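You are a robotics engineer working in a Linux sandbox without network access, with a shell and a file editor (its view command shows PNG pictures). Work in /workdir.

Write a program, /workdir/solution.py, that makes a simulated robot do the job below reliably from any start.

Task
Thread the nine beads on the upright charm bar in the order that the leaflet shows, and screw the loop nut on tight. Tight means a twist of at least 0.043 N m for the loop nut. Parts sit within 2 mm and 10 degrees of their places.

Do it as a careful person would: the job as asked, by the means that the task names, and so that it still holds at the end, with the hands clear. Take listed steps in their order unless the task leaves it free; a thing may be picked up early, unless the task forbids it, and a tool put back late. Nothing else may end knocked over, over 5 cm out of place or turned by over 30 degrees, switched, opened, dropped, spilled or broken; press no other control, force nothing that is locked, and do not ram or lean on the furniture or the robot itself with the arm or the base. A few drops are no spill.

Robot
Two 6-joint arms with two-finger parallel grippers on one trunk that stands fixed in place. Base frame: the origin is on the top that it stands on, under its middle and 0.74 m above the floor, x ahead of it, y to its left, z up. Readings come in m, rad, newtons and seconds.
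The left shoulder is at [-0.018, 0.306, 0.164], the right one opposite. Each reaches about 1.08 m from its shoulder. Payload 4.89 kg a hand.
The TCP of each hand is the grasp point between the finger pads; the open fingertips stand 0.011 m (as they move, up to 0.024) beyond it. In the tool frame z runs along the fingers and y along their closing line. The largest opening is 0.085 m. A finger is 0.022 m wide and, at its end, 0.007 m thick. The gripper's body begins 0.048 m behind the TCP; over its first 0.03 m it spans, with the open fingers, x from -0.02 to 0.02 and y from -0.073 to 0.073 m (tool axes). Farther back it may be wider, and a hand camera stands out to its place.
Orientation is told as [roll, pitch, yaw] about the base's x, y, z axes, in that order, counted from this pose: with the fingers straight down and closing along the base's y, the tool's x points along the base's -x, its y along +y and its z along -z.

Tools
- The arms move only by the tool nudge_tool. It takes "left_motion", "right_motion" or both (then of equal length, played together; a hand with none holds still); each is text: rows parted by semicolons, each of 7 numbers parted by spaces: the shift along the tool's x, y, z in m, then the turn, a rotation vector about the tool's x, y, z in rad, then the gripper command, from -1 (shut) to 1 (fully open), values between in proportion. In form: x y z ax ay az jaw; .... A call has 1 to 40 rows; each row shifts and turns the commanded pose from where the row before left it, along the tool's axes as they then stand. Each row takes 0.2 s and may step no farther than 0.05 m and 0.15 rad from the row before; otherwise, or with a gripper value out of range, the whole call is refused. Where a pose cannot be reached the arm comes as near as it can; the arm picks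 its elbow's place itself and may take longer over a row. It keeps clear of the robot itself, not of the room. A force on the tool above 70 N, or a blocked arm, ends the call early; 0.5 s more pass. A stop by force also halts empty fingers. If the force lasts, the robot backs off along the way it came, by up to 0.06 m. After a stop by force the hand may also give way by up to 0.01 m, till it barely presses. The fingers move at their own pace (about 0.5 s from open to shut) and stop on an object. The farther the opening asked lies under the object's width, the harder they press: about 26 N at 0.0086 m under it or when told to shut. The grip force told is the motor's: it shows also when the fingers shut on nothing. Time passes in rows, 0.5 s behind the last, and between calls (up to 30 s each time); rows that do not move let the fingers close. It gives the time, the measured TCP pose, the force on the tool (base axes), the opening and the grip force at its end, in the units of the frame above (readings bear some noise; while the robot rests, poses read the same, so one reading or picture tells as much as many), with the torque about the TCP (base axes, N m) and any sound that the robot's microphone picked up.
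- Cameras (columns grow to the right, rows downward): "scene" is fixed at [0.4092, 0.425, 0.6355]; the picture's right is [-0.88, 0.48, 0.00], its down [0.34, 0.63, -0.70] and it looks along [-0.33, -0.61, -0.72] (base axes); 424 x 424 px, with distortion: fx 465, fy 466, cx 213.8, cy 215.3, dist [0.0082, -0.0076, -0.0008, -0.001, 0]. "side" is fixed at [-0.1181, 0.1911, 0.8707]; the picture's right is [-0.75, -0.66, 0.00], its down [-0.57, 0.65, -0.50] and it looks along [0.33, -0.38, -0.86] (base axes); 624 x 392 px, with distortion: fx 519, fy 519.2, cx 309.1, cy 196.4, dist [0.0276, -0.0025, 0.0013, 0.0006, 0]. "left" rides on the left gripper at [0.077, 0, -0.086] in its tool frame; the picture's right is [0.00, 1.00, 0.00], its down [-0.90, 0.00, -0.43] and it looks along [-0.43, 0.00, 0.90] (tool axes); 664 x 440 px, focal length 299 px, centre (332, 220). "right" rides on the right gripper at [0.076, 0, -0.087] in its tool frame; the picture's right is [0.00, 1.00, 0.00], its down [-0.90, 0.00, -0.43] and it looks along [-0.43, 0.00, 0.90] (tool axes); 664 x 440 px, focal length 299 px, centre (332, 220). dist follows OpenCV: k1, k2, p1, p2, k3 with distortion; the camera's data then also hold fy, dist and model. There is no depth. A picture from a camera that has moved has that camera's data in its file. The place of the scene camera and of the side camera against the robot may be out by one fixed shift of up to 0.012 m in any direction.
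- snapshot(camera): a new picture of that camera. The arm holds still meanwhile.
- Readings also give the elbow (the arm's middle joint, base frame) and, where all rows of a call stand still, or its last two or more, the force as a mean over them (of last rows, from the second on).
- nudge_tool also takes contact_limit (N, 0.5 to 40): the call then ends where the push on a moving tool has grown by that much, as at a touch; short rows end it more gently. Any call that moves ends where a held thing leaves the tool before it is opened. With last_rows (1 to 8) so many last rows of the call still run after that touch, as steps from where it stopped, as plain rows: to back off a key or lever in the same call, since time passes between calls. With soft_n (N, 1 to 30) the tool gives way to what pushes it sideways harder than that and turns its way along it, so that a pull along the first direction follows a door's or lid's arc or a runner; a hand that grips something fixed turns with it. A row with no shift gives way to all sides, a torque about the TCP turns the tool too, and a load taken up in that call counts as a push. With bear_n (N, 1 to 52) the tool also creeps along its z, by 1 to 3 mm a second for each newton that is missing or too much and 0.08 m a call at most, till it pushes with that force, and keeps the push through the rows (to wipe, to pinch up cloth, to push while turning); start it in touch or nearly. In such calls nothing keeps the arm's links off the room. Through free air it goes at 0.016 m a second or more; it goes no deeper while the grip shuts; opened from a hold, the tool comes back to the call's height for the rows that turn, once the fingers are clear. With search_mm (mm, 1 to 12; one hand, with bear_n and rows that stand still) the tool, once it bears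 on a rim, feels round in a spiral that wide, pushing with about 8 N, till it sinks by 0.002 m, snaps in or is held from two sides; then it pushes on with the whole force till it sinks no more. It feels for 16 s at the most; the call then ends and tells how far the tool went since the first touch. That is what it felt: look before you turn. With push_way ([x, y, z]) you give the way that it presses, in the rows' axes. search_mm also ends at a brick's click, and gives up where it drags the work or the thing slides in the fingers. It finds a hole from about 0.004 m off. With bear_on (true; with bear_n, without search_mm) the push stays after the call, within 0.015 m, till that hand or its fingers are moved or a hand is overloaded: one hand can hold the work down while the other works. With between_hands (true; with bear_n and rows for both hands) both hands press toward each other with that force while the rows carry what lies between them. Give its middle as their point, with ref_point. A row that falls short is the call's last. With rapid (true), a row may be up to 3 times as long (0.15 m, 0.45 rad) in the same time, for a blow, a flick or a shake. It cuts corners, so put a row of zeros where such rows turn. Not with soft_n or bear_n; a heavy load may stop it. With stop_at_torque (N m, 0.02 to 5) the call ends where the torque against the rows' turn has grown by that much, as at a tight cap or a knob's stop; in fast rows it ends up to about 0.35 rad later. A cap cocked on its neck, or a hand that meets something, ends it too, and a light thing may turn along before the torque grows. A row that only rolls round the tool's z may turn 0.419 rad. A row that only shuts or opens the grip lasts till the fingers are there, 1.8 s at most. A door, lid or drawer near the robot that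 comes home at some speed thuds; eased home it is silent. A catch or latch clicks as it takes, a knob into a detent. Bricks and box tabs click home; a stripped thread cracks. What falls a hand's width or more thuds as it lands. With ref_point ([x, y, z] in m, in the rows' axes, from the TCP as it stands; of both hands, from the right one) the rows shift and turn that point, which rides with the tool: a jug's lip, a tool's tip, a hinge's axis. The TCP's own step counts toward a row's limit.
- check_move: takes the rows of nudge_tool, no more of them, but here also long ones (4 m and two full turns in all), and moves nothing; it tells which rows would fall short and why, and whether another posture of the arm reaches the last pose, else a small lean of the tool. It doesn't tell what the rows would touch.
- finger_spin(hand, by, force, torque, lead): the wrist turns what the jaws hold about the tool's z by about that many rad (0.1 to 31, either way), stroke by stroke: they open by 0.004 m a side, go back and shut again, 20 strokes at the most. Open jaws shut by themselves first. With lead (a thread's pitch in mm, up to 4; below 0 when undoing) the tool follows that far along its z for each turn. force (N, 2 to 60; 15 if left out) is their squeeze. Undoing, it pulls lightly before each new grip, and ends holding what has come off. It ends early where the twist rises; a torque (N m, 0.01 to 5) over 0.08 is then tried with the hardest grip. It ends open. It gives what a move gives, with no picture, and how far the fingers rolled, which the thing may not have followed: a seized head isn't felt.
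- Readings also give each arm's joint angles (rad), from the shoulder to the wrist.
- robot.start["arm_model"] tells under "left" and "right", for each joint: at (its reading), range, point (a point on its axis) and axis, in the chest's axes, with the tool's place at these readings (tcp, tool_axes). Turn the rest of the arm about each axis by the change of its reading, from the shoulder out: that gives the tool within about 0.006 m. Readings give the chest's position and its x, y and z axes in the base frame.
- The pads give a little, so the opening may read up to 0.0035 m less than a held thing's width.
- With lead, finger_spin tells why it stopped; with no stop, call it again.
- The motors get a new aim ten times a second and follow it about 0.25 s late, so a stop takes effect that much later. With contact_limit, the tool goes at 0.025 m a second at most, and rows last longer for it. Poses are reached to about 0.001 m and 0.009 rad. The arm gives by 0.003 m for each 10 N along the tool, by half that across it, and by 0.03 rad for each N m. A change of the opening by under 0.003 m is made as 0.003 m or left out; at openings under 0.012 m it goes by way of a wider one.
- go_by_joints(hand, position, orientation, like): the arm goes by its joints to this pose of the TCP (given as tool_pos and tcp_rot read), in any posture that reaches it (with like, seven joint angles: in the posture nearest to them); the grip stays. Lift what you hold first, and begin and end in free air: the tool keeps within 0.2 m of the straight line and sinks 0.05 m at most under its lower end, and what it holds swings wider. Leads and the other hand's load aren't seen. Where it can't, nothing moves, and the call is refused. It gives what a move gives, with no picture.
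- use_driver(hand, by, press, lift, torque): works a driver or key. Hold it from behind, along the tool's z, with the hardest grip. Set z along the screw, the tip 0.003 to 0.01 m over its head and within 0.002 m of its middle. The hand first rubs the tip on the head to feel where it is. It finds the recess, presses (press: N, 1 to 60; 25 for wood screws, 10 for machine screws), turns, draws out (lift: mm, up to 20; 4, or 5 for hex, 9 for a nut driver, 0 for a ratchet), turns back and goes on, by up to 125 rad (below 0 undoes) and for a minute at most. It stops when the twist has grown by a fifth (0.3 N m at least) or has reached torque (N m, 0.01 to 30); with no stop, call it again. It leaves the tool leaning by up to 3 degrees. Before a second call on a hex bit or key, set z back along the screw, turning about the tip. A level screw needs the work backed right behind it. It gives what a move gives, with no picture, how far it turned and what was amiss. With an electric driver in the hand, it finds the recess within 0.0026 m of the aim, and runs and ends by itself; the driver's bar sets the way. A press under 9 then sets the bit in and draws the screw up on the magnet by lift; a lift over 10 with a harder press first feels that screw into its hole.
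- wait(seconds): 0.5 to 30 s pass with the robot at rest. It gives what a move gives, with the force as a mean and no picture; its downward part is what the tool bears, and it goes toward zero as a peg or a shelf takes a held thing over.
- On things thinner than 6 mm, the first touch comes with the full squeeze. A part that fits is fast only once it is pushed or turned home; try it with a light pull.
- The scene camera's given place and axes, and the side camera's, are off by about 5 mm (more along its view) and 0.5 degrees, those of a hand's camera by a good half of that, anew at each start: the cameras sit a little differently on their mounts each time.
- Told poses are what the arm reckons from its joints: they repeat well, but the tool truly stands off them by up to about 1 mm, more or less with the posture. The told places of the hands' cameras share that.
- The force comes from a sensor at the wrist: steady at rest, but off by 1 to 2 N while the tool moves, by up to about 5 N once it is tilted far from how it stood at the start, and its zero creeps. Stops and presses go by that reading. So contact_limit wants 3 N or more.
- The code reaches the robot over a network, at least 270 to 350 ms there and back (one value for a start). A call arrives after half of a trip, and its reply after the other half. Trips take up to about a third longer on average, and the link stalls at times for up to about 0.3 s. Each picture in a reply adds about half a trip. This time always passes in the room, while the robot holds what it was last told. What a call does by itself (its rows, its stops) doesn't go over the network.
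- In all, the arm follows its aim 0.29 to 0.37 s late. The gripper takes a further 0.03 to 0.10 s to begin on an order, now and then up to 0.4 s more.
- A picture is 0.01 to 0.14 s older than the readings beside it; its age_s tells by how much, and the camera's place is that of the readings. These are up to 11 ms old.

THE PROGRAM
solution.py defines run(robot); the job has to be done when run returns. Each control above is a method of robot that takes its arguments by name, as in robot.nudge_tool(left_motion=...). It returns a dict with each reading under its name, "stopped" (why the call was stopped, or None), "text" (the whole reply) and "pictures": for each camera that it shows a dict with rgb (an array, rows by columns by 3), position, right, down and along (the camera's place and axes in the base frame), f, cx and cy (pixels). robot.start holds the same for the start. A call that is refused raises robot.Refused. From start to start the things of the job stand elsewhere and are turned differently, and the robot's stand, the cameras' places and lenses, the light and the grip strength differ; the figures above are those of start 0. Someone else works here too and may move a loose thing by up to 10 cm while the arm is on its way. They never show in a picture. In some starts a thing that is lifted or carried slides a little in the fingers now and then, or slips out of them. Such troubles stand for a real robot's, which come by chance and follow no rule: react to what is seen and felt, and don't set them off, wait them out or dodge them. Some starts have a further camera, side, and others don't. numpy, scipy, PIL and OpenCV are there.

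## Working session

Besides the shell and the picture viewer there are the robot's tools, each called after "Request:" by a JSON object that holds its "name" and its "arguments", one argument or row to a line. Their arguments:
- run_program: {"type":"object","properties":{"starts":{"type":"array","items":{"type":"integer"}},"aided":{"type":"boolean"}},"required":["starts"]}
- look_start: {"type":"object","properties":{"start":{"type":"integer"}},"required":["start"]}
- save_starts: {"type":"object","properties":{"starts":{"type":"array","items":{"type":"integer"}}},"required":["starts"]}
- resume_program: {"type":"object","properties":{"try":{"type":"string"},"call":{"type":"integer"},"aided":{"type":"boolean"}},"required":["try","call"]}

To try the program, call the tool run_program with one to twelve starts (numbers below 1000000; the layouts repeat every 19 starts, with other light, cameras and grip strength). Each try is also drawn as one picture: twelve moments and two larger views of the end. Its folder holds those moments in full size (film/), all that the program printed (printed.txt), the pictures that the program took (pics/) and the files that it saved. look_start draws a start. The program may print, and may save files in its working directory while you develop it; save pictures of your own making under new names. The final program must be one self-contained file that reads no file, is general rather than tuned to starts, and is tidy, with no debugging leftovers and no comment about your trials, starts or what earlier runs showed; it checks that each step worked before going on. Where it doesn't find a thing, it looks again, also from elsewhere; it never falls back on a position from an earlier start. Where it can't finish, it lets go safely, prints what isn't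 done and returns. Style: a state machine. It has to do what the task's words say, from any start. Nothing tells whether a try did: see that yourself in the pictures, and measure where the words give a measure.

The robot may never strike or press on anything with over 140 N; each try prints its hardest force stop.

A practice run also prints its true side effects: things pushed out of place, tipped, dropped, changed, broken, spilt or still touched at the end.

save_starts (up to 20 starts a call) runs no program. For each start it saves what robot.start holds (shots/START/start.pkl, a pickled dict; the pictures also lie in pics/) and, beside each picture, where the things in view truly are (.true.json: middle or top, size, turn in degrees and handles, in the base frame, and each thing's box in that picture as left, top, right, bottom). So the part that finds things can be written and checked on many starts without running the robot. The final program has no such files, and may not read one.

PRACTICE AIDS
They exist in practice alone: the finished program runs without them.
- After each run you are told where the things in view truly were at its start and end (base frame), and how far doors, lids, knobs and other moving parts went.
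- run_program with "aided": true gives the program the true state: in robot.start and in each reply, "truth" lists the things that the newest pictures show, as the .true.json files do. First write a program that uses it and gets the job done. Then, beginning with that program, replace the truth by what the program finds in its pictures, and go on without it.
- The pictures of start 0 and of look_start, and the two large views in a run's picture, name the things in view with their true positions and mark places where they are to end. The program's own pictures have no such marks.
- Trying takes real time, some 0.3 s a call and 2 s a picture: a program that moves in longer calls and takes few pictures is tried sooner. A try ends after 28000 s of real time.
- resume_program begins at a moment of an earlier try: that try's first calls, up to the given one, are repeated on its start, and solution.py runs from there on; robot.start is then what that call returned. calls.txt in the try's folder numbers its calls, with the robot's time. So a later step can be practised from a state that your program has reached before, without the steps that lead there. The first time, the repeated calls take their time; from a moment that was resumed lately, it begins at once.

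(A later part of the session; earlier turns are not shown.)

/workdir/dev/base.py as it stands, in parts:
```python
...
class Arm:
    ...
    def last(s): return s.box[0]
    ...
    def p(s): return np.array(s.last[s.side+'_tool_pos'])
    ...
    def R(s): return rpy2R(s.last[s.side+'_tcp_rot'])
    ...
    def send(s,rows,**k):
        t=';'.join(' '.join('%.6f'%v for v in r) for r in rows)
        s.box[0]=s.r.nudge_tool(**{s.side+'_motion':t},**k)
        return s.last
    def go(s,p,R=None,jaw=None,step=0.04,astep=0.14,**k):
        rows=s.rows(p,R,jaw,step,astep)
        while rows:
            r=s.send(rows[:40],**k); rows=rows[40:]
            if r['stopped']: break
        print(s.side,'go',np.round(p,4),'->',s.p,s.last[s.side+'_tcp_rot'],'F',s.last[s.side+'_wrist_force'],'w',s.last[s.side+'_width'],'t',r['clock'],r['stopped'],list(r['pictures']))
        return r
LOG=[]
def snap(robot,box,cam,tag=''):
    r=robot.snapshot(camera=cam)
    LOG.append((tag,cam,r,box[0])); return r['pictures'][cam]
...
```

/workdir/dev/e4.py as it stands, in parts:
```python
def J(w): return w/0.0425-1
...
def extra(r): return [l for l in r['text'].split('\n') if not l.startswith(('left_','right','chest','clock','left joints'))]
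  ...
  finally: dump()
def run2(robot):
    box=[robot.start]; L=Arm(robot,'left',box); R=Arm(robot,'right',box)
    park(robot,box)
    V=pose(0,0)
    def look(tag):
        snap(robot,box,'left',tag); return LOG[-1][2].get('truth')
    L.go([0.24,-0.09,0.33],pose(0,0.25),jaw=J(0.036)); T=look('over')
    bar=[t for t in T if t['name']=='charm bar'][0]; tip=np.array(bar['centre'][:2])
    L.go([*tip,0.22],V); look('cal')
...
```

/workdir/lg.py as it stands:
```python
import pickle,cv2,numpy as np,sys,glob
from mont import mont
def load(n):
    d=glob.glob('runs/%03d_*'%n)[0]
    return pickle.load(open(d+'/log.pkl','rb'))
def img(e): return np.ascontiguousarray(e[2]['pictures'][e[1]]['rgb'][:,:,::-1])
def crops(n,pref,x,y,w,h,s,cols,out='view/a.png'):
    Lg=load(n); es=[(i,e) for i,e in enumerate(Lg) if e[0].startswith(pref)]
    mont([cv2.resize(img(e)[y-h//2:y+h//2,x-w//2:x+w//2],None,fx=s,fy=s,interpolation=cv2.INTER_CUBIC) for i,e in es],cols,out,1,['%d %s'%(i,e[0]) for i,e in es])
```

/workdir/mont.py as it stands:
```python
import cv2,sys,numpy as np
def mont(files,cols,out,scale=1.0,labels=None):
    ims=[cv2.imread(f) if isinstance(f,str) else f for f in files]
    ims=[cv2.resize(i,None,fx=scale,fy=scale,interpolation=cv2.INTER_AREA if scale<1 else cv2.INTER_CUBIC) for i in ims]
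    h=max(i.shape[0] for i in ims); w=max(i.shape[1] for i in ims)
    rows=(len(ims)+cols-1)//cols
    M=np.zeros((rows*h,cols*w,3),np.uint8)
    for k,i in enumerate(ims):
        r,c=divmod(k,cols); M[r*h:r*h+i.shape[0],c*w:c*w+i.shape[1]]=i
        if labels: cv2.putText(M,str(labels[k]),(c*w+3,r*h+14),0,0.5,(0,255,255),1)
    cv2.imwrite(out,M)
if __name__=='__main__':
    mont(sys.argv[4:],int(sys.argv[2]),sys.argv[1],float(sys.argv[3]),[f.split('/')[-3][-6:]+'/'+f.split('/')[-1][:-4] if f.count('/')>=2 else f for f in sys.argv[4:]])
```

View /workdir/view/a.png

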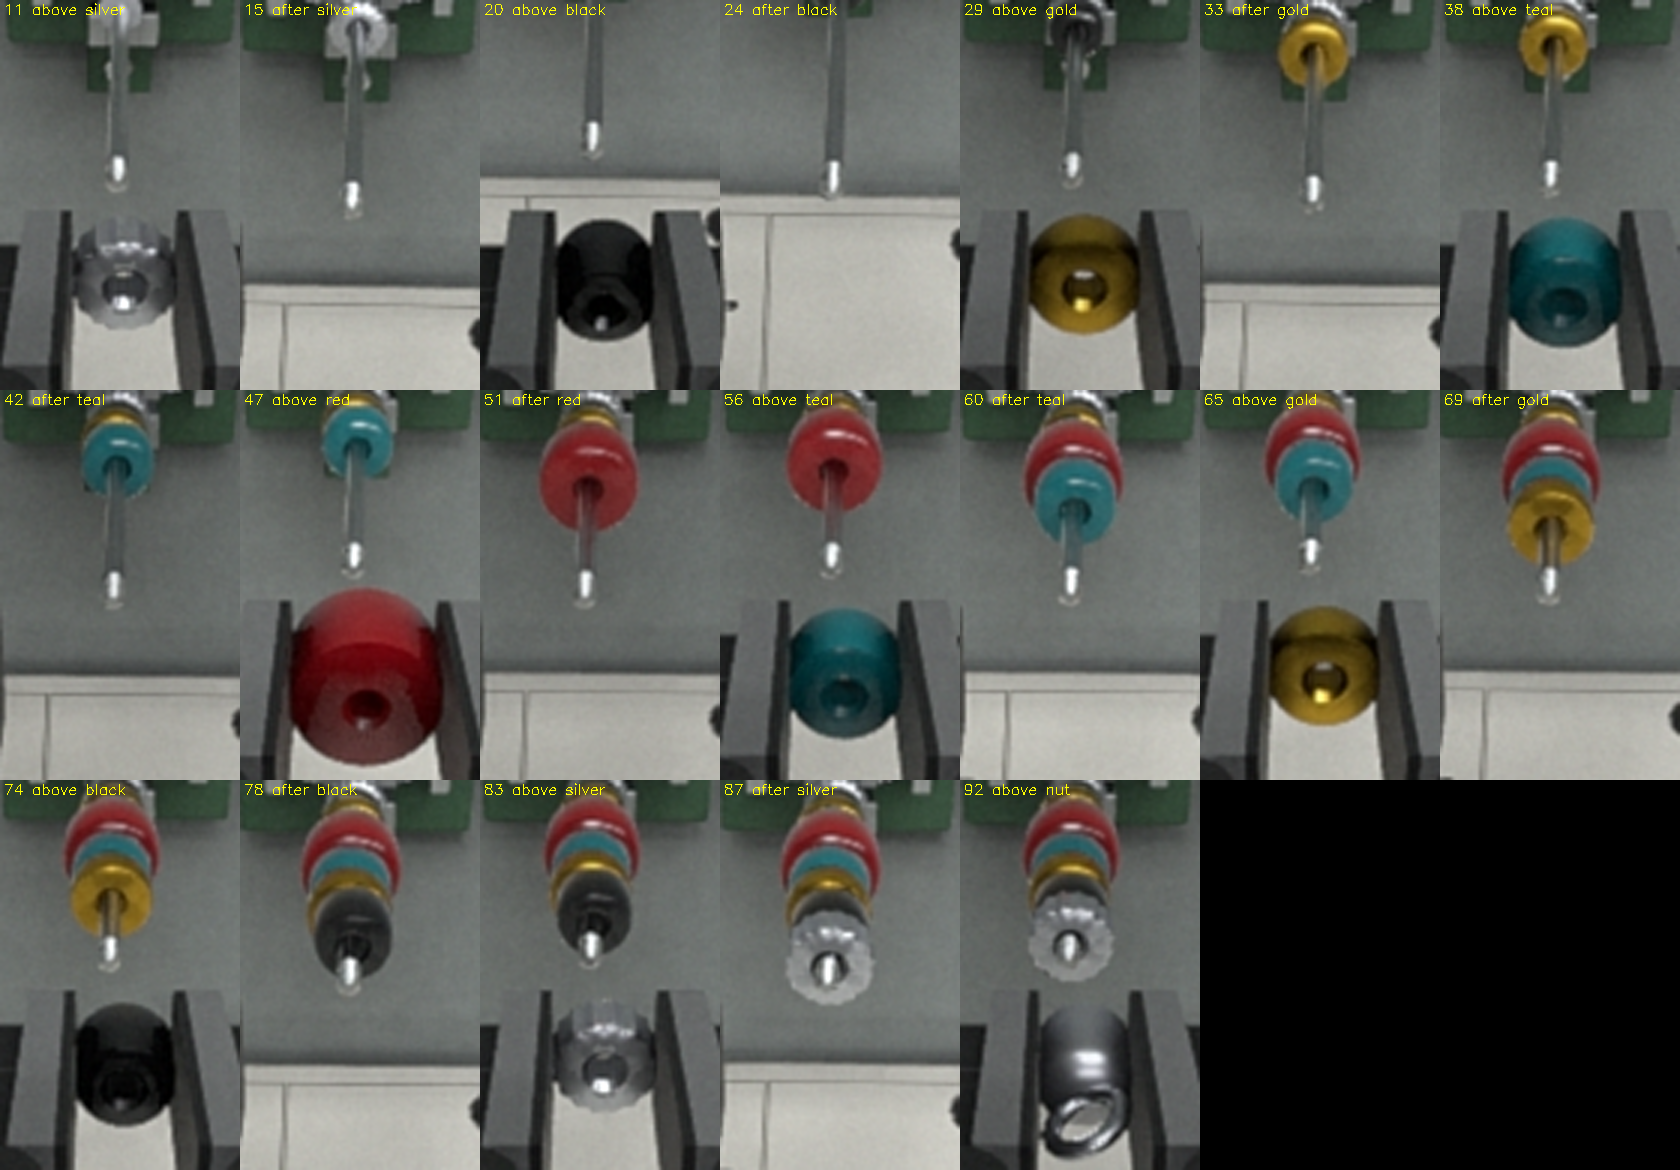

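View /workdir/view/b.png

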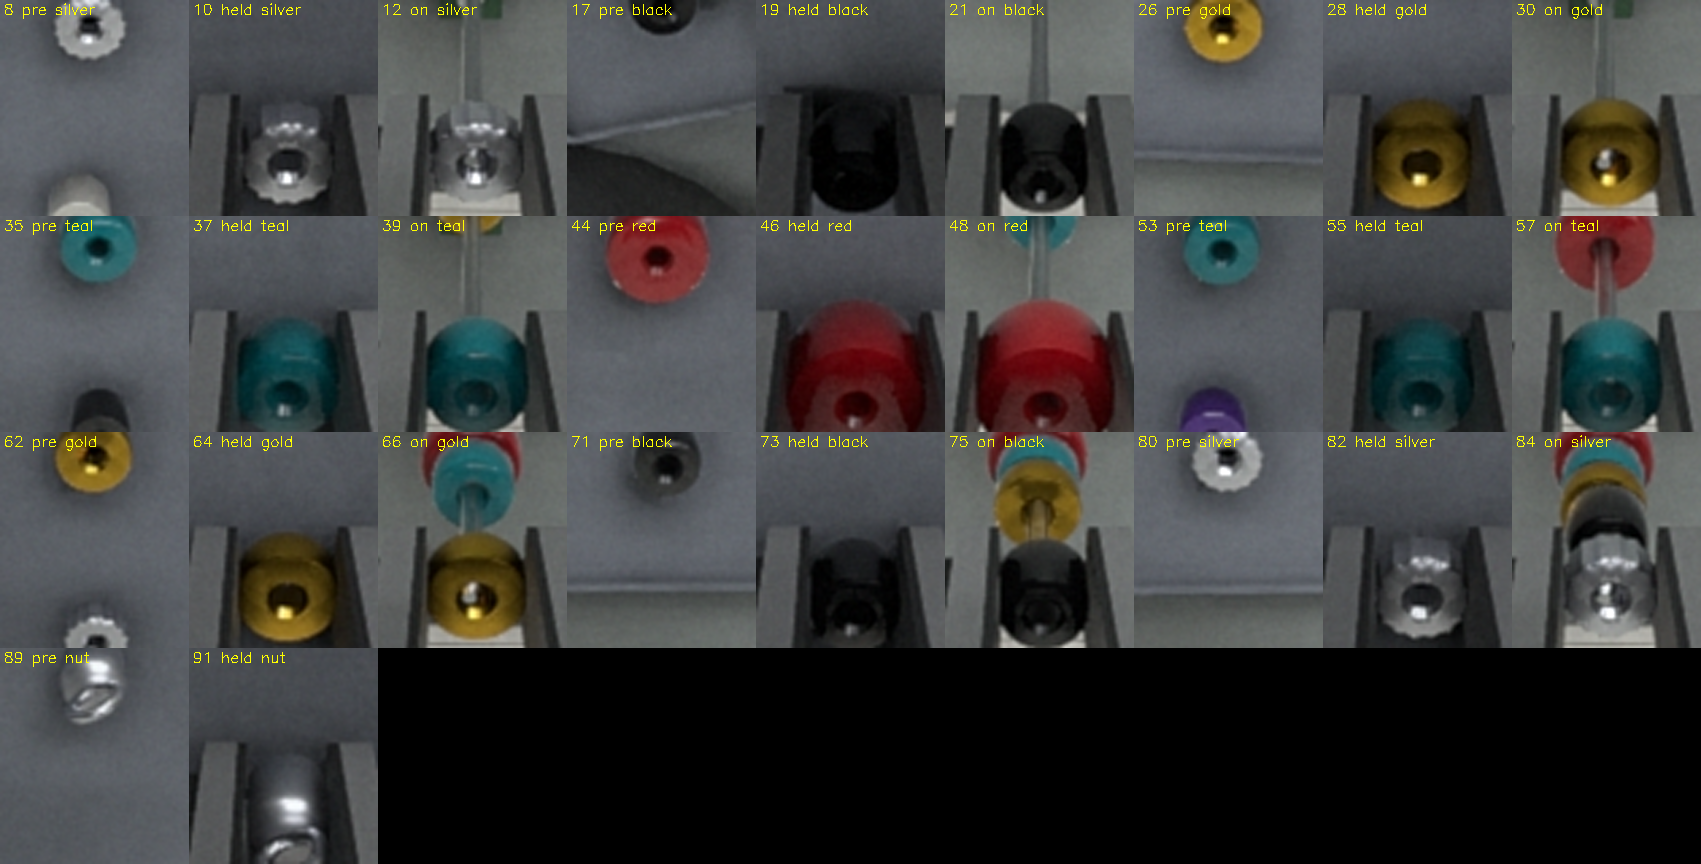

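```bash
cd /workdir; python3 - <<'E'
s=open('dev/e4.py').read()
open('dev/common.py','w').write(s[:s.index('def run2')])
E
cat > dev/e5.py <<'E'
def run2(robot):
    box=[robot.start]; L=Arm(robot,'left',box); L.jaw=J(0.004)
    def look(tag):
        snap(robot,box,'left',tag); T=LOG[-1][2].get('truth')
        print(tag,[(t['name'],t['centre'],t['yaw'],t['tilt']) for t in T if t['name'] in('loop nut','charm bar')]); return T
    print(L.p); look('touch')
    L.go(L.p+[0,0,0.005],step=0.002); look('lift')
    L.go(L.p-[0,0,0.008],step=0.002,contact_limit=3); look('touch')
    for i in range(8):
        r=robot.finger_spin(hand='left',by=12,force=20,torque=0.05,lead=0.7); box[0]=r
        print('SPIN',L.p,r['left_tcp_rot'],r['left_wrist_force'],r['left_wrist_torque'],r['left_width'],r['clock'],r['stopped'],extra(r))
        look('spin')
        if r['stopped']: break
    L.jaw=J(0.03)
    L.go([*L.p[:2],0.22]); look('end')
E
cat dev/base.py dev/common.py dev/e5.py > solution.py
```

```text
(no output)
```

Request:
{"name": "resume_program", "arguments": {
  "try": "runs/006_start0",
  "call": 279,
  "aided": true
}}

```text
start 0: the program ran to its end; ended at 493 s after 15 calls; force stops 0; side effects: none; picture: runs/007_start0/film.png
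truly, at the start (base frame, m): ribbed bead middle [0.235, 0.038, 0.008], turned -92.0 degrees; barrel bead middle [0.122, -0.305, 0.011], turned -89.0 degrees; ring bead middle [0.283, -0.012, 0.008], turned -92.0 degrees; barrel bead middle [0.171, -0.256, 0.01], turned -89.0 degrees; drum bead middle [0.185, 0.04, 0.012], turned -92.0 degrees; barrel bead middle [0.183, -0.008, 0.01], turned -92.0 degrees; ring bead middle [0.172, -0.304, 0.008], turned -89.0 degrees; barrel bead middle [0.221, -0.255, 0.011], turned -89.0 degrees; ribbed bead middle [0.222, -0.303, 0.008], turned -89.0 degrees; loop nut middle [0.121, -0.257, 0.017], turned -64.0 degrees; charm leaflet middle [0.488, -0.127, 0.133], turned -91.0 degrees; charm bar middle [0.26, -0.142, 0.094], turned -90.0 degrees; spare bead middle [0.285, 0.036, 0.011], turned -92.0 degrees; square stone middle [0.325, 0.135, 0.01], turned -117.0 degrees; spare bead middle [0.233, -0.01, 0.01], turned -92.0 degrees; bead tray middle [0.234, 0.014, 0.005], turned -92.0 degrees
truly, at the end (base frame, m): ribbed bead middle [0.26, -0.14, 0.075], turned -91.0 degrees; barrel bead middle [0.26, -0.14, 0.085], turned 12.0 degrees; ring bead middle [0.26, -0.141, 0.096], turned -92.0 degrees; barrel bead middle [0.26, -0.14, 0.106], turned -88.0 degrees; drum bead middle [0.26, -0.141, 0.12], turned -90.0 degrees; barrel bead middle [0.26, -0.141, 0.133], turned -109.0 degrees; ring bead middle [0.26, -0.14, 0.143], turned -86.0 degrees; barrel bead middle [0.26, -0.14, 0.154], turned -86.0 degrees; ribbed bead middle [0.26, -0.14, 0.164], turned -86.0 degrees; loop nut middle [0.26, -0.14, 0.183], turned -63.0 degrees; charm bar middle [0.26, -0.14, 0.094], turned -89.0 degrees; spare bead middle [0.233, -0.01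, 0.01], turned -92.0 degrees; charm leaflet middle [0.488, -0.127, 0.133], turned -91.0 degrees; bead tray middle [0.234, 0.014, 0.005], turned -92.0 degrees; bead tray middle [0.172, -0.28, 0.005], turned -89.0 degrees; spare bead middle [0.285, 0.036, 0.011], turned -92.0 degrees
[ 0.2601 -0.1417  0.1988]
touch [('loop nut', [0.26, -0.142, 0.187], -64.0, 0), ('charm bar', [0.26, -0.141, 0.094], -90.0, 1)]
left go [ 0.2601 -0.1417  0.2038] -> [ 0.2601 -0.1417  0.2033] [-0.002, -0.003, -0.002] F [-0.1, 0.8, -0.4] w 0.0139 t 337.0 None []
lift [('loop nut', [0.26, -0.142, 0.192], -64.0, 0), ('charm bar', [0.26, -0.141, 0.098], -90.0, 1)]
left go [ 0.2601 -0.1417  0.1953] -> [ 0.2607 -0.1418  0.1988] [-0.002, -0.002, -0.002] F [-0.6, 0.5, 1.3] w 0.0139 t 339.3 stopped in row 5 (left hand): the force on the tool changed by as much as was asked; the commanded pose now lies on the row's line, as far along as the tool got []
touch [('loop nut', [0.261, -0.142, 0.187], -64.0, 1), ('charm bar', [0.26, -0.141, 0.094], -90.0, 1)]
SPIN [ 0.2599 -0.1397  0.1973] [-0.002, -0.007, -2.571] [-0.8, 0.2, 0.7] [0.01, -0.12, 0.01] 0.0216 379.6 None ['fingers rolled: 12.008', 'strokes: 5']
spin [('loop nut', [0.26, -0.14, 0.186], -29.0, 0), ('charm bar', [0.26, -0.14, 0.094], -92.0, 0)]
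SPIN [ 0.2605 -0.1399  0.1947] [-0.005, -0.008, -2.007] [-0.4, 0.1, 0.4] [0.01, -0.06, 0.0] 0.0221 427.2 None ['fingers rolled: 12.008', 'strokes: 5']
spin [('loop nut', [0.26, -0.142, 0.185], 5.0, 0), ('charm bar', [0.26, -0.141, 0.094], -92.0, 0)]
SPIN [ 0.2609 -0.14    0.1925] [-0.016, -0.01, -1.445] [-0.4, 0.2, 0.8] [-0.03, -0.05, 0.01] 0.0221 475.2 None ['fingers rolled: 12.008', 'strokes: 6']
spin [('loop nut', [0.261, -0.14, 0.183], 39.0, 0), ('charm bar', [0.26, -0.14, 0.094], -92.0, 0)]
SPIN [ 0.2609 -0.1398  0.1923] [0.012, -0.017, 3.04] [-0.5, -0.5, 0.8] [0.08, -0.08, 0.01] 0.0221 490.2 the twist at the wrist rose to the torque asked for ['fingers rolled: 1.466', 'strokes: 3', 'stopped: the twist at the wrist rose to the torque asked for']
spin [('loop nut', [0.26, -0.14, 0.183], -63.0, 0), ('charm bar', [0.26, -0.14, 0.094], -89.0, 0)]
left go [ 0.2609 -0.1398  0.22  ] -> [ 0.261  -0.1397  0.2198] [0.012, -0.017, 3.04] F [-0.5, 0.5, 0.0] w 0.03 t 492.4 None []
end [('loop nut', [0.26, -0.14, 0.183], -63.0, 0), ('charm bar', [0.26, -0.14, 0.094], -89.0, 0)]
```

```bash
cd /workdir; D=$(ls -d runs/* | tail -1); echo $D; cut -c1-700 $D/printed.txt
```

```text
runs/007_start0
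[ 0.2601 -0.1417  0.1988]
touch [('loop nut', [0.26, -0.142, 0.187], -64.0, 0), ('charm bar', [0.26, -0.141, 0.094], -90.0, 1)]
left go [ 0.2601 -0.1417  0.2038] -> [ 0.2601 -0.1417  0.2033] [-0.002, -0.003, -0.002] F [-0.1, 0.8, -0.4] w 0.0139 t 337.0 None []
lift [('loop nut', [0.26, -0.142, 0.192], -64.0, 0), ('charm bar', [0.26, -0.141, 0.098], -90.0, 1)]
left go [ 0.2601 -0.1417  0.1953] -> [ 0.2607 -0.1418  0.1988] [-0.002, -0.002, -0.002] F [-0.6, 0.5, 1.3] w 0.0139 t 339.3 stopped in row 5 (left hand): the force on the tool changed by as much as was asked; the commanded pose now lies on the row's line, as far along as the tool got []
touch [('loop nut', [0.261, -0.142, 0.187], -64.0, 1), ('charm bar', [0.26, -0.141, 0.094], -90.0, 1)]
SPIN [ 0.2599 -0.1397  0.1973] [-0.002, -0.007, -2.571] [-0.8, 0.2, 0.7] [0.01, -0.12, 0.01] 0.0216 379.6 None ['fingers rolled: 12.008', 'strokes: 5']
spin [('loop nut', [0.26, -0.14, 0.186], -29.0, 0), ('charm bar', [0.26, -0.14, 0.094], -92.0, 0)]
SPIN [ 0.2605 -0.1399  0.1947] [-0.005, -0.008, -2.007] [-0.4, 0.1, 0.4] [0.01, -0.06, 0.0] 0.0221 427.2 None ['fingers rolled: 12.008', 'strokes: 5']
spin [('loop nut', [0.26, -0.142, 0.185], 5.0, 0), ('charm bar', [0.26, -0.141, 0.094], -92.0, 0)]
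SPIN [ 0.2609 -0.14    0.1925] [-0.016, -0.01, -1.445] [-0.4, 0.2, 0.8] [-0.03, -0.05, 0.01] 0.0221 475.2 None ['fingers rolled: 12.008', 'strokes: 6']
spin [('loop nut', [0.261, -0.14, 0.183], 39.0, 0), ('charm bar', [0.26, -0.14, 0.094], -92.0, 0)]
SPIN [ 0.2609 -0.1398  0.1923] [0.012, -0.017, 3.04] [-0.5, -0.5, 0.8] [0.08, -0.08, 0.01] 0.0221 490.2 the twist at the wrist rose to the torque asked for ['fingers rolled: 1.466', 'strokes: 3', 'stopped: the twist at the wrist rose to the torque asked for']
spin [('loop nut', [0.26, -0.14, 0.183], -63.0, 0), ('charm bar', [0.26, -0.14, 0.094], -89.0, 0)]
left go [ 0.2609 -0.1398  0.22  ] -> [ 0.261  -0.1397  0.2198] [0.012, -0.017, 3.04] F [-0.5, 0.5, 0.0] w 0.03 t 492.4 None []
end [('loop nut', [0.26, -0.14, 0.183], -63.0, 0), ('charm bar', [0.26, -0.14, 0.094], -89.0, 0)]
```

```bash
cd /workdir; tail -16 runs/007_start0/calls.txt | tr '\n' ';'; cat > dev/e6.py <<'E'
def run2(robot):
    box=[robot.start]; L=Arm(robot,'left',box); L.jaw=J(0.004)
    def tr(): 
        T=L.last.get('truth'); return [(t['centre'],t['yaw'],t['tilt']) for t in T if t['name'] in('loop nut','charm bar')]
    def st(tag):
        r=L.last; print(tag,L.p,r['left_tcp_rot'],'F',r['left_wrist_force'],'T',r['left_wrist_torque'],r['left_width'],r['left_grasp_force'],r['stopped'],tr(),extra(r))
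    st('start')
    o=J(0.024)
    print(L.last['left_joint angles'])
    L.send([[0,0,0,0,0,0,o]]); st('open')
    n=8 if L.last['left_joint angles'][6]>0 else 0
    for i in range(2):
        L.send([[0,0,0,0,0,0,o]]*4); st('zero')
    L.send([[0,0,0,0,0,0,-1]]); st('shut')
    for i in range(14):
        L.send([[0,0,0,0,0,-0.06,-1]]+[[0,0,0,0,0,0,-1]]*4); st('back')
    for i in range(40):
        L.send([[0,0,0,0,0,0.06,-1]]+[[0,0,0,0,0,0,-1]]*4); st('fwd')
E
cat dev/base.py dev/common.py dev/e6.py > solution.py
```

```text
279 335.1 s nudge_tool;280 335.4 s snapshot;281 337.0 s nudge_tool;282 337.3 s snapshot;283 339.3 s nudge_tool;284 339.8 s snapshot;285 379.6 s finger_spin;286 379.9 s snapshot;287 427.2 s finger_spin;288 427.5 s snapshot;289 475.2 s finger_spin;290 475.5 s snapshot;291 490.2 s finger_spin;292 490.5 s snapshot;293 492.4 s nudge_tool;294 492.7 s snapshot;
```

```bash
cd /workdir; sed -i "s/    n=8 if .*/    L.send([[0,0,0,0,0,-0.3,o]]*10); st('back')/" dev/e6.py; cat dev/base.py dev/common.py dev/e6.py > solution.py
```

```text
(no output)
```

Request:
{"name": "resume_program", "arguments": {
  "try": "runs/007_start0",
  "call": 291,
  "aided": true
}}

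```text
start 0: the program ran to its end; ended at 605 s after 59 calls; force stops 0; side effects: charm loop is still touched; picture: runs/008_start0/film.png
truly, at the start (base frame, m): ribbed bead middle [0.235, 0.038, 0.008], turned -92.0 degrees; barrel bead middle [0.122, -0.305, 0.011], turned -89.0 degrees; ring bead middle [0.283, -0.012, 0.008], turned -92.0 degrees; barrel bead middle [0.171, -0.256, 0.01], turned -89.0 degrees; drum bead middle [0.185, 0.04, 0.012], turned -92.0 degrees; barrel bead middle [0.183, -0.008, 0.01], turned -92.0 degrees; ring bead middle [0.172, -0.304, 0.008], turned -89.0 degrees; barrel bead middle [0.221, -0.255, 0.011], turned -89.0 degrees; ribbed bead middle [0.222, -0.303, 0.008], turned -89.0 degrees; loop nut middle [0.121, -0.257, 0.017], turned -64.0 degrees; charm leaflet middle [0.488, -0.127, 0.133], turned -91.0 degrees; charm bar middle [0.26, -0.142, 0.094], turned -90.0 degrees; spare bead middle [0.285, 0.036, 0.011], turned -92.0 degrees; square stone middle [0.325, 0.135, 0.01], turned -117.0 degrees; spare bead middle [0.233, -0.01, 0.01], turned -92.0 degrees; bead tray middle [0.234, 0.014, 0.005], turned -92.0 degrees
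truly, at the end (base frame, m): ribbed bead middle [0.26, -0.139, 0.076], turned -95.0 degrees; barrel bead middle [0.26, -0.14, 0.087], turned 8.0 degrees; ring bead middle [0.26, -0.14, 0.097], turned -96.0 degrees; barrel bead middle [0.261, -0.139, 0.107], turned -92.0 degrees; drum bead middle [0.26, -0.139, 0.121], turned -95.0 degrees; barrel bead middle [0.26, -0.139, 0.135], turned -113.0 degrees; ring bead middle [0.26, -0.139, 0.145], turned -90.0 degrees; barrel bead middle [0.26, -0.139, 0.155], turned -90.0 degrees; ribbed bead middle [0.26, -0.139, 0.166], turned -91.0 degrees; loop nut middle [0.261, -0.138, 0.185], turned -67.0 degrees; charm bar middle [0.26, -0.139, 0.095], turned -93.0 degrees; spare bead middle [0.233, -0.01, 0.01], turned -92.0 degrees; charm leaflet middle [0.488, -0.127, 0.133], turned -91.0 degrees; bead tray middle [0.234, 0.014, 0.005], turned -92.0 degrees; bead tray middle [0.172, -0.28, 0.005], turned -89.0 degrees; spare bead middle [0.285, 0.036, 0.011], turned -92.0 degrees
one [([0.26, -0.139, 0.184], -67.0, 1), ([0.26, -0.14, 0.094], -93.0, 1)] []
fwd [ 0.2611 -0.1395  0.1919] [-0.019, 0.005, -1.079] F [-0.1, 0.8, 1.1] T [-0.03, -0.01, 0.11] 0.0139 25.6 None [([0.26, -0.139, 0.184], -67.0, 1), ([0.26, -0.14, 0.094], -93.0, 1)] []
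fwd [ 0.2612 -0.1395  0.1918] [-0.021, 0.0, -1.143] F [-1.0, 0.2, 0.3] T [0.03, -0.12, 0.09] 0.0139 26.1 None [([0.26, -0.139, 0.184], -67.0, 1), ([0.26, -0.14, 0.094], -93.0, 1)] []
fwd [ 0.2612 -0.1394  0.1919] [-0.021, 0.0, -1.203] F [-1.1, 0.3, 0.1] T [0.02, -0.13, 0.08] 0.0139 26.7 None [([0.26, -0.138, 0.184], -67.0, 1), ([0.26, -0.14, 0.094], -93.0, 1)] []
fwd [ 0.2612 -0.1394  0.1923] [-0.025, -0.006, -1.262] F [-0.7, -0.3, 0.1] T [0.09, -0.11, 0.06] 0.0139 26.5 None [([0.26, -0.138, 0.184], -66.0, 1), ([0.26, -0.14, 0.095], -93.0, 1)] []
fwd [ 0.2612 -0.1393  0.1926] [-0.022, -0.003, -1.321] F [-1.0, 0.0, -0.4] T [0.05, -0.14, 0.06] 0.0137 25.8 None [([0.26, -0.138, 0.185], -67.0, 1), ([0.26, -0.14, 0.095], -93.0, 1)] []
fwd [ 0.2612 -0.1393  0.1926] [-0.021, -0.003, -1.382] F [-0.9, -0.4, 0.6] T [0.09, -0.09, 0.06] 0.0137 25.5 None [([0.26, -0.138, 0.185], -67.0, 1), ([0.26, -0.139, 0.095], -93.0, 1)] []
fwd [ 0.2609 -0.1392  0.1932] [-0.021, -0.004, -1.44] F [-0.1, 0.3, -0.4] T [0.03, 0.05, 0.11] 0.0139 25.6 None [([0.26, -0.137, 0.185], -67.0, 1), ([0.26, -0.139, 0.095], -93.0, 1)] []
fwd [ 0.2608 -0.14    0.1928] [-0.021, -0.007, -1.505] F [-0.2, -0.1, 0.2] T [0.09, -0.06, 0.09] 0.0139 25.7 None [([0.26, -0.138, 0.185], -67.0, 1), ([0.26, -0.14, 0.095], -93.0, 1)] []
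fwd [ 0.2607 -0.1399  0.1927] [-0.019, -0.007, -1.561] F [-0.2, 0.2, 0.3] T [0.02, -0.01, 0.08] 0.0139 26.1 None [([0.26, -0.138, 0.185], -67.0, 1), ([0.26, -0.14, 0.095], -93.0, 1)] []
fwd [ 0.2607 -0.1397  0.1929] [-0.021, -0.014, -1.625] F [-1.4, 0.5, -0.2] T [-0.05, -0.19, 0.07] 0.0139 25.8 None [([0.26, -0.138, 0.185], -67.0, 1), ([0.26, -0.14, 0.095], -93.0, 1)] []
fwd [ 0.2606 -0.1397  0.1929] [-0.019, -0.014, -1.684] F [-0.8, 0.3, 0.6] T [-0.04, -0.08, 0.08] 0.0139 26.2 None [([0.261, -0.138, 0.185], -67.0, 1), ([0.26, -0.14, 0.095], -93.0, 1)] []
fwd [ 0.2605 -0.1397  0.1928] [-0.018, -0.014, -1.744] F [-1.1, 0.3, 0.0] T [-0.02, -0.06, 0.1] 0.0137 25.8 None [([0.261, -0.138, 0.185], -67.0, 1), ([0.26, -0.139, 0.095], -93.0, 1)] []
fwd [ 0.2603 -0.1397  0.1928] [-0.016, -0.014, -1.805] F [-1.3, 0.3, 0.6] T [0.0, -0.1, 0.09] 0.0139 25.8 None [([0.261, -0.138, 0.185], -67.0, 1), ([0.26, -0.139, 0.095], -93.0, 1)] []
```

```bash
cd /workdir; D=$(ls -d runs/* | tail -1); echo $D; cut -c1-330 $D/printed.txt | head -42
```

```text
runs/008_start0
start [ 0.2611 -0.1397  0.1922] [0.012, -0.017, 3.04] F [-0.5, -0.5, 0.8] T [0.08, -0.08, 0.01] 0.0221 0.1 the twist at the wrist rose to the torque asked for [([0.26, -0.14, 0.183], -63.0, 0), ([0.26, -0.14, 0.094], -89.0, 0)] ['fingers rolled: 1.466', 'strokes: 3', 'stopped: the twist at the wrist rose to the torque asked for'
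[0.99, 0.267, 0.0, 1.667, 1.932, 1.548, -2.253]
open [ 0.2611 -0.1397  0.1922] [0.012, -0.017, 3.04] F [-0.5, -0.5, 0.6] T [0.08, -0.09, 0.01] 0.0248 0.1 None [([0.26, -0.14, 0.183], -63.0, 0), ([0.26, -0.14, 0.094], -89.0, 0)] []
back [ 0.2612 -0.1397  0.192 ] [-0.014, 0.014, -0.244] F [-0.5, 0.1, -0.2] T [-0.01, -0.05, 0.01] 0.0248 0.1 None [([0.26, -0.14, 0.183], -63.0, 0), ([0.26, -0.14, 0.094], -89.0, 0)] []
zero [ 0.2612 -0.1396  0.1921] [-0.016, 0.016, -0.244] F [-0.5, 0.2, 0.0] T [-0.02, -0.07, 0.03] 0.0248 0.2 None [([0.26, -0.14, 0.183], -63.0, 0), ([0.26, -0.14, 0.094], -89.0, 0)] []
zero [ 0.2612 -0.1396  0.1921] [-0.016, 0.016, -0.244] F [-0.1, 0.1, 0.2] T [-0.01, -0.02, 0.02] 0.0248 0.0 None [([0.26, -0.14, 0.183], -63.0, 0), ([0.26, -0.14, 0.094], -89.0, 0)] []
shut [ 0.2612 -0.1396  0.1921] [-0.016, 0.016, -0.244] F [-0.1, 0.4, 0.5] T [-0.03, 0.0, 0.01] 0.0139 25.9 None [([0.26, -0.14, 0.183], -63.0, 0), ([0.26, -0.14, 0.094], -89.0, 0)] []
back [ 0.2612 -0.1395  0.192 ] [-0.016, 0.016, -0.19] F [-0.5, 0.2, 0.5] T [0.04, -0.09, -0.04] 0.0139 25.7 None [([0.26, -0.14, 0.183], -61.0, 0), ([0.26, -0.14, 0.094], -87.0, 0)] []
back [ 0.2612 -0.1395  0.192 ] [-0.014, 0.016, -0.133] F [-0.2, -0.3, 0.8] T [0.12, -0.02, -0.05] 0.0139 25.8 None [([0.26, -0.14, 0.183], -61.0, 0), ([0.26, -0.14, 0.094], -87.0, 0)] []
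back [ 0.2612 -0.1394  0.1919] [-0.012, 0.014, -0.067] F [-0.5, 0.0, 0.2] T [0.03, -0.07, -0.06] 0.0137 25.7 None [([0.26, -0.14, 0.183], -59.0, 0), ([0.26, -0.14, 0.094], -87.0, 0)] []
back [ 0.2613 -0.1395  0.1919] [-0.009, 0.023, -0.007] F [-0.3, -0.4, 1.2] T [0.09, -0.04, -0.06] 0.0137 26.2 None [([0.26, -0.14, 0.183], -57.0, 0), ([0.26, -0.14, 0.094], -87.0, 0)] []
back [ 0.2613 -0.1394  0.1919] [-0.007, 0.023, 0.051] F [-0.9, -0.2, 0.0] T [0.04, -0.12, -0.05] 0.0137 26.1 None [([0.26, -0.14, 0.183], -54.0, 0), ([0.26, -0.14, 0.094], -87.0, 0)] []
back [ 0.2613 -0.1394  0.192 ] [-0.007, 0.023, 0.11] F [-0.6, -0.1, 0.4] T [0.03, -0.08, -0.05] 0.0137 25.3 None [([0.26, -0.14, 0.183], -51.0, 0), ([0.26, -0.14, 0.094], -87.0, 0)] []
back [ 0.2612 -0.1394  0.192 ] [-0.007, 0.023, 0.174] F [-0.4, 0.3, 0.3] T [-0.01, -0.05, -0.05] 0.0137 26.0 None [([0.26, -0.14, 0.183], -47.0, 0), ([0.26, -0.14, 0.094], -87.0, 0)] []
back [ 0.2612 -0.1394  0.192 ] [-0.007, 0.023, 0.232] F [-0.5, 0.2, 0.4] T [0.0, -0.04, -0.05] 0.0137 25.5 None [([0.26, -0.14, 0.183], -44.0, 0), ([0.26, -0.14, 0.094], -87.0, 0)] []
back [ 0.2612 -0.1394  0.192 ] [-0.005, 0.023, 0.295] F [-0.6, 0.2, 0.5] T [0.0, -0.07, -0.02] 0.0137 25.2 None [([0.26, -0.14, 0.183], -40.0, 0), ([0.26, -0.14, 0.094], -88.0, 0)] []
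back [ 0.2612 -0.1394  0.192 ] [-0.005, 0.023, 0.354] F [-0.3, 0.6, 0.3] T [-0.07, -0.03, -0.01] 0.0137 25.4 None [([0.26, -0.14, 0.183], -37.0, 0), ([0.26, -0.14, 0.094], -88.0, 0)] []
back [ 0.2612 -0.1394  0.192 ] [-0.005, 0.023, 0.412] F [-0.9, -0.2, 0.7] T [0.04, -0.12, -0.01] 0.0137 26.4 None [([0.26, -0.14, 0.183], -33.0, 0), ([0.26, -0.14, 0.094], -88.0, 0)] []
back [ 0.2612 -0.1394  0.192 ] [-0.006, 0.022, 0.47] F [-1.2, -0.1, 0.6] T [0.04, -0.15, 0.01] 0.0137 26.0 None [([0.26, -0.14, 0.183], -30.0, 0), ([0.26, -0.14, 0.094], -88.0, 0)] []
back [ 0.2612 -0.1394  0.192 ] [-0.005, 0.023, 0.536] F [-0.2, -0.7, 0.2] T [0.12, 0.0, -0.01] 0.0137 25.8 None [([0.26, -0.14, 0.183], -26.0, 0), ([0.26, -0.14, 0.094], -88.0, 0)] []
back [ 0.2613 -0.1396  0.192 ] [0.0, 0.024, 0.597] F [-0.8, 0.1, 0.6] T [-0.01, -0.11, 0.01] 0.0137 26.2 None [([0.26, -0.14, 0.183], -23.0, 0), ([0.26, -0.14, 0.094], -88.0, 0)] []
fwd [ 0.2613 -0.1396  0.192 ] [0.0, 0.024, 0.534] F [-0.3, 0.2, 0.3] T [-0.02, -0.03, 0.01] 0.0137 26.0 None [([0.26, -0.14, 0.183], -26.0, 0), ([0.26, -0.14, 0.094], -91.0, 0)] []
fwd [ 0.2613 -0.1396  0.192 ] [0.0, 0.024, 0.48] F [-0.4, -0.1, -0.2] T [0.04, -0.05, 0.01] 0.0137 26.0 None [([0.26, -0.14, 0.183], -30.0, 0), ([0.26, -0.14, 0.094], -92.0, 0)] []
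fwd [ 0.2613 -0.1396  0.192 ] [0.0, 0.024, 0.415] F [0.1, 0.2, 0.4] T [-0.02, 0.04, 0.01] 0.0137 25.7 None [([0.26, -0.14, 0.183], -33.0, 0), ([0.26, -0.14, 0.094], -92.0, 0)] []
fwd [ 0.2613 -0.1396  0.192 ] [-0.002, 0.024, 0.358] F [-0.5, -0.7, 0.6] T [0.12, -0.07, 0.01] 0.0137 25.9 None [([0.26, -0.14, 0.183], -37.0, 0), ([0.26, -0.14, 0.094], -92.0, 0)] []
fwd [ 0.2613 -0.1396  0.192 ] [-0.003, 0.023, 0.299] F [-0.5, -0.3, 0.1] T [0.04, -0.06, 0.03] 0.0137 25.9 None [([0.26, -0.14, 0.183], -40.0, 0), ([0.26, -0.14, 0.094], -92.0, 0)] []
fwd [ 0.2613 -0.1396  0.192 ] [-0.004, 0.023, 0.234] F [-1.1, 0.0, -0.3] T [0.02, -0.14, 0.03] 0.0137 26.3 None [([0.26, -0.14, 0.183], -44.0, 0), ([0.26, -0.14, 0.094], -92.0, 0)] []
fwd [ 0.2612 -0.1395  0.192 ] [-0.007, 0.018, 0.176] F [-0.7, 0.2, 0.3] T [0.06, 0.01, 0.03] 0.0137 25.7 None [([0.26, -0.14, 0.183], -47.0, 0), ([0.26, -0.14, 0.094], -92.0, 0)] []
fwd [ 0.2612 -0.1395  0.192 ] [-0.007, 0.017, 0.115] F [-0.4, 0.5, 0.1] T [-0.04, -0.02, 0.05] 0.0137 25.8 None [([0.26, -0.14, 0.183], -50.0, 0), ([0.26, -0.14, 0.094], -93.0, 0)] []
fwd [ 0.2612 -0.1395  0.192 ] [-0.007, 0.017, 0.056] F [-0.3, -0.4, 0.4] T [0.07, -0.03, 0.05] 0.0137 25.7 None [([0.26, -0.14, 0.183], -54.0, 0), ([0.26, -0.14, 0.094], -93.0, 0)] []
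fwd [ 0.2613 -0.1395  0.192 ] [-0.007, 0.018, -0.004] F [-0.1, -0.2, 0.2] T [0.06, 0.01, 0.07] 0.0137 26.0 None [([0.26, -0.14, 0.183], -57.0, 0), ([0.26, -0.14, 0.094], -93.0, 0)] []
fwd [ 0.2612 -0.1395  0.1919] [-0.01, 0.019, -0.064] F [-0.4, -0.3, 0.4] T [0.02, 0.0, 0.06] 0.0137 26.5 None [([0.26, -0.14, 0.183], -60.0, 0), ([0.26, -0.14, 0.094], -93.0, 0)] []
fwd [ 0.2613 -0.1395  0.1919] [-0.011, 0.021, -0.122] F [-0.1, -0.3, 1.0] T [0.05, -0.02, 0.08] 0.0137 25.7 None [([0.26, -0.14, 0.183], -63.0, 0), ([0.26, -0.14, 0.094], -93.0, 0)] []
fwd [ 0.2612 -0.1394  0.1919] [-0.012, 0.012, -0.183] F [-0.9, -0.2, 0.1] T [0.1, -0.09, 0.07] 0.0137 26.4 None [([0.26, -0.14, 0.183], -66.0, 0), ([0.26, -0.14, 0.094], -93.0, 0)] []
fwd [ 0.2612 -0.1394  0.1919] [-0.012, 0.012, -0.239] F [-0.4, 0.0, 0.6] T [0.05, -0.04, 0.1] 0.0137 26.2 None [([0.26, -0.14, 0.183], -67.0, 0), ([0.26, -0.14, 0.094], -93.0, 0)] []
fwd [ 0.2612 -0.1393  0.1918] [-0.017, 0.015, -0.303] F [-0.8, 0.4, 0.7] T [0.01, -0.05, 0.07] 0.0139 25.9 None [([0.26, -0.139, 0.183], -67.0, 0), ([0.26, -0.14, 0.094], -93.0, 0)] []
fwd [ 0.2612 -0.1392  0.1917] [-0.016, 0.016, -0.361] F [-0.8, 0.1, 0.5] T [0.06, -0.06, 0.08] 0.0139 25.8 None [([0.26, -0.139, 0.183], -67.0, 0), ([0.26, -0.14, 0.094], -93.0, 0)] []
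fwd [ 0.2611 -0.1392  0.192 ] [-0.014, 0.018, -0.417] F [-0.8, -0.3, 0.2] T [0.1, -0.09, 0.08] 0.0139 25.8 None [([0.26, -0.139, 0.183], -67.0, 1), ([0.26, -0.14, 0.094], -93.0, 0)] []
fwd [ 0.2609 -0.1397  0.1922] [-0.014, 0.015, -0.484] F [-0.2, 0.2, 0.7] T [0.05, -0.06, 0.06] 0.0139 25.8 None [([0.26, -0.14, 0.184], -67.0, 0), ([0.26, -0.14, 0.094], -93.0, 0)] []
fwd [ 0.2608 -0.1396  0.1925] [-0.017, 0.007, -0.545] F [-0.7, 0.0, 0.4] T [0.09, -0.08, 0.04] 0.0139 25.7 None [([0.26, -0.14, 0.184], -67.0, 0), ([0.26, -0.14, 0.095], -93.0, 0)] []
fwd [ 0.2609 -0.1396  0.1926] [-0.016, 0.007, -0.602] F [-1.0, 0.3, 0.1] T [0.01, -0.13, 0.07] 0.0137 26.2 None [([0.26, -0.14, 0.184], -67.0, 0), ([0.26, -0.14, 0.095], -93.0, 0)] []
fwd [ 0.2608 -0.1392  0.1927] [-0.021, 0.009, -0.662] F [-0.4, 0.4, 0.3] T [0.11, -0.08, 0.08] 0.0139 25.3 None [([0.26, -0.139, 0.184], -67.0, 0), ([0.26, -0.14, 0.095], -93.0, 0)] []
```

```bash
cd /workdir; cat > cal1.py <<'E'
from lg import *
from scipy.optimize import least_squares
from scipy.spatial.transform import Rotation as Rot
import time,itertools
def cam(p): return np.array(p['position']),np.array([p['right'],p['down'],p['along']]).T
def calib(pics,verbose=True):
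    t0=time.time()
    sift=cv2.SIFT_create(contrastThreshold=0.02)
    F=[]
    for p in pics:
        g=cv2.cvtColor(p['rgb'],cv2.COLOR_RGB2GRAY)
        k,d=sift.detectAndCompute(g,None)
        uv=np.array([q.pt for q in k])
        F.append((uv,d))
    A=[];B=[];I=[];Jx=[]
    for i,j in itertools.combinations(range(len(pics)),2):
        m=cv2.BFMatcher().knnMatch(F[i][1],F[j][1],k=2)
        for a,b in m:
            if a.distance<0.8*b.distance:
                u,v=F[i][0][a.queryIdx],F[j][0][a.trainIdx]
                if np.linalg.norm(u-v)<3: continue
                A.append(u);B.append(v);I.append(i);Jx.append(j)
    A,B,I,Jx=map(np.array,(A,B,I,Jx))
    p=pics[0]
    def ray(uv): 
        r=np.c_[(uv-[p['cx']-0.5,p['cy']-0.5])/p['f'],np.ones(len(uv))]; return r/np.linalg.norm(r,axis=1)[:,None]
    a,b=ray(A),ray(B)
    P=np.array([cam(q)[0] for q in pics]);R=np.array([cam(q)[1] for q in pics])
    def res(x,s):
        C=P+R@x[:3]; Q=R@Rot.from_rotvec(x[3:]).as_matrix()
        da=np.einsum('nij,nj->ni',Q[I[s]],a[s]); db=np.einsum('nij,nj->ni',Q[Jx[s]],b[s])
        t=C[Jx[s]]-C[I[s]]
        e=np.einsum('ni,ni->n',np.cross(da,db),t)
        return p['f']*e/np.sqrt((np.cross(t,da)**2).sum(1)+(np.cross(t,db)**2).sum(1))
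    x=np.zeros(6); s=np.abs(res(x,np.ones(len(a),bool)))<15
    for sc in (3,1,0.4):
        r=least_squares(lambda x:np.r_[res(x,s),x[:3]/0.003*0.5,x[3:]/0.006*0.5],x,loss='cauchy',f_scale=sc,x_scale=1e-3); x=r.x
    e=res(x,s); cov=np.linalg.inv(r.jac.T@r.jac)*0.4**2
    if verbose: print('n',len(a),s.sum(),(abs(e)<1).sum(),'med',np.median(abs(e)).round(2),'t mm',(x[:3]*1e3).round(2),'rot deg',np.degrees(x[3:]).round(2),'sd',(np.sqrt(np.diag(cov))*1e3).round(2),'%.1fs'%(time.time()-t0))
    return x
if __name__=='__main__':
  for n in (5,6):
    Lg=load(n); pics=[e[2]['pictures']['left'] for e in Lg if e[0] in('cal','over','leaflet')][:7]
    print(n,len(pics)); x=calib(pics); calib(pics[1:]); calib(pics[:4]); calib([pics[k] for k in (0,2,3,5)])
    e=[e for e in Lg if e[0]=='cal'][1 if n==5 else 0]; p=e[2]['pictures']['left']; C,R=cam(p); C=C+R@x[:3]; R=R@Rot.from_rotvec(x[3:]).as_matrix()
    Rt=Rot.from_euler('xyz',e[3]['left_tcp_rot']).as_matrix()@np.diag([-1.,1,-1]); pt=np.array(e[3]['left_tool_pos'])
    for q in ([0,0,0.02],[0.011,0,0.024],[0.011,0,-0.013]):
        c=R.T@(pt+Rt@q-C); print(q,c[:2]/c[2]*p['f']+[p['cx']-0.5,p['cy']-0.5])
E
python3 cal1.py
```

```text
5 6
n 2135 1208 858 med 0.28 t mm [-3.44  4.23 -2.07] rot deg [-0.25  0.08 -0.13] sd [0.12 0.2  0.21 0.47 0.44 0.66] 0.5s
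n 1290 693 492 med 0.31 t mm [-3.37  4.66 -0.16] rot deg [-0.26  0.08 -0.12] sd [0.16 0.61 2.34 0.54 0.53 0.79] 0.4s
n 892 519 366 med 0.23 t mm [-3.18  3.19  0.33] rot deg [-0.25  0.01  0.02] sd [0.38 1.21 2.44 0.65 2.12 4.36] 0.3s
n 882 488 369 med 0.23 t mm [-1.89  4.47 -2.33] rot deg [-0.25 -0.14 -0.2 ] sd [0.18 0.34 0.54 0.82 0.8  1.42] 0.3s
[0, 0, 0.02] [338.04559736 260.49227104]
[0.011, 0, 0.024] [338.1737332  234.03764369]
[0.011, 0, -0.013] [340.63576107 288.90595123]
6 7
n 2534 1136 764 med 0.31 t mm [-3.93  4.2  -2.79] rot deg [-0.25  0.2  -0.22] sd [0.1  0.18 0.22 0.45 0.35 0.45] 0.6s
n 1876 827 557 med 0.31 t mm [-4.    4.15 -3.05] rot deg [-0.25  0.22 -0.23] sd [0.11 0.2  0.27 0.58 0.42 0.63] 0.5s
n 738 347 236 med 0.3 t mm [-2.78  3.74 -1.01] rot deg [-0.28  0.02 -0.16] sd [0.2  0.47 0.75 0.79 1.02 2.13] 0.3s
n 757 332 237 med 0.34 t mm [-0.21  3.82 -1.56] rot deg [-0.24 -0.27 -0.6 ] sd [0.19 0.4  0.74 0.86 0.95 1.79] 0.3s
[0, 0, 0.02] [338.74493604 261.56897583]
[0.011, 0, 0.024] [338.98510394 235.25197812]
[0.011, 0, -0.013] [341.55463171 290.683001  ]
```

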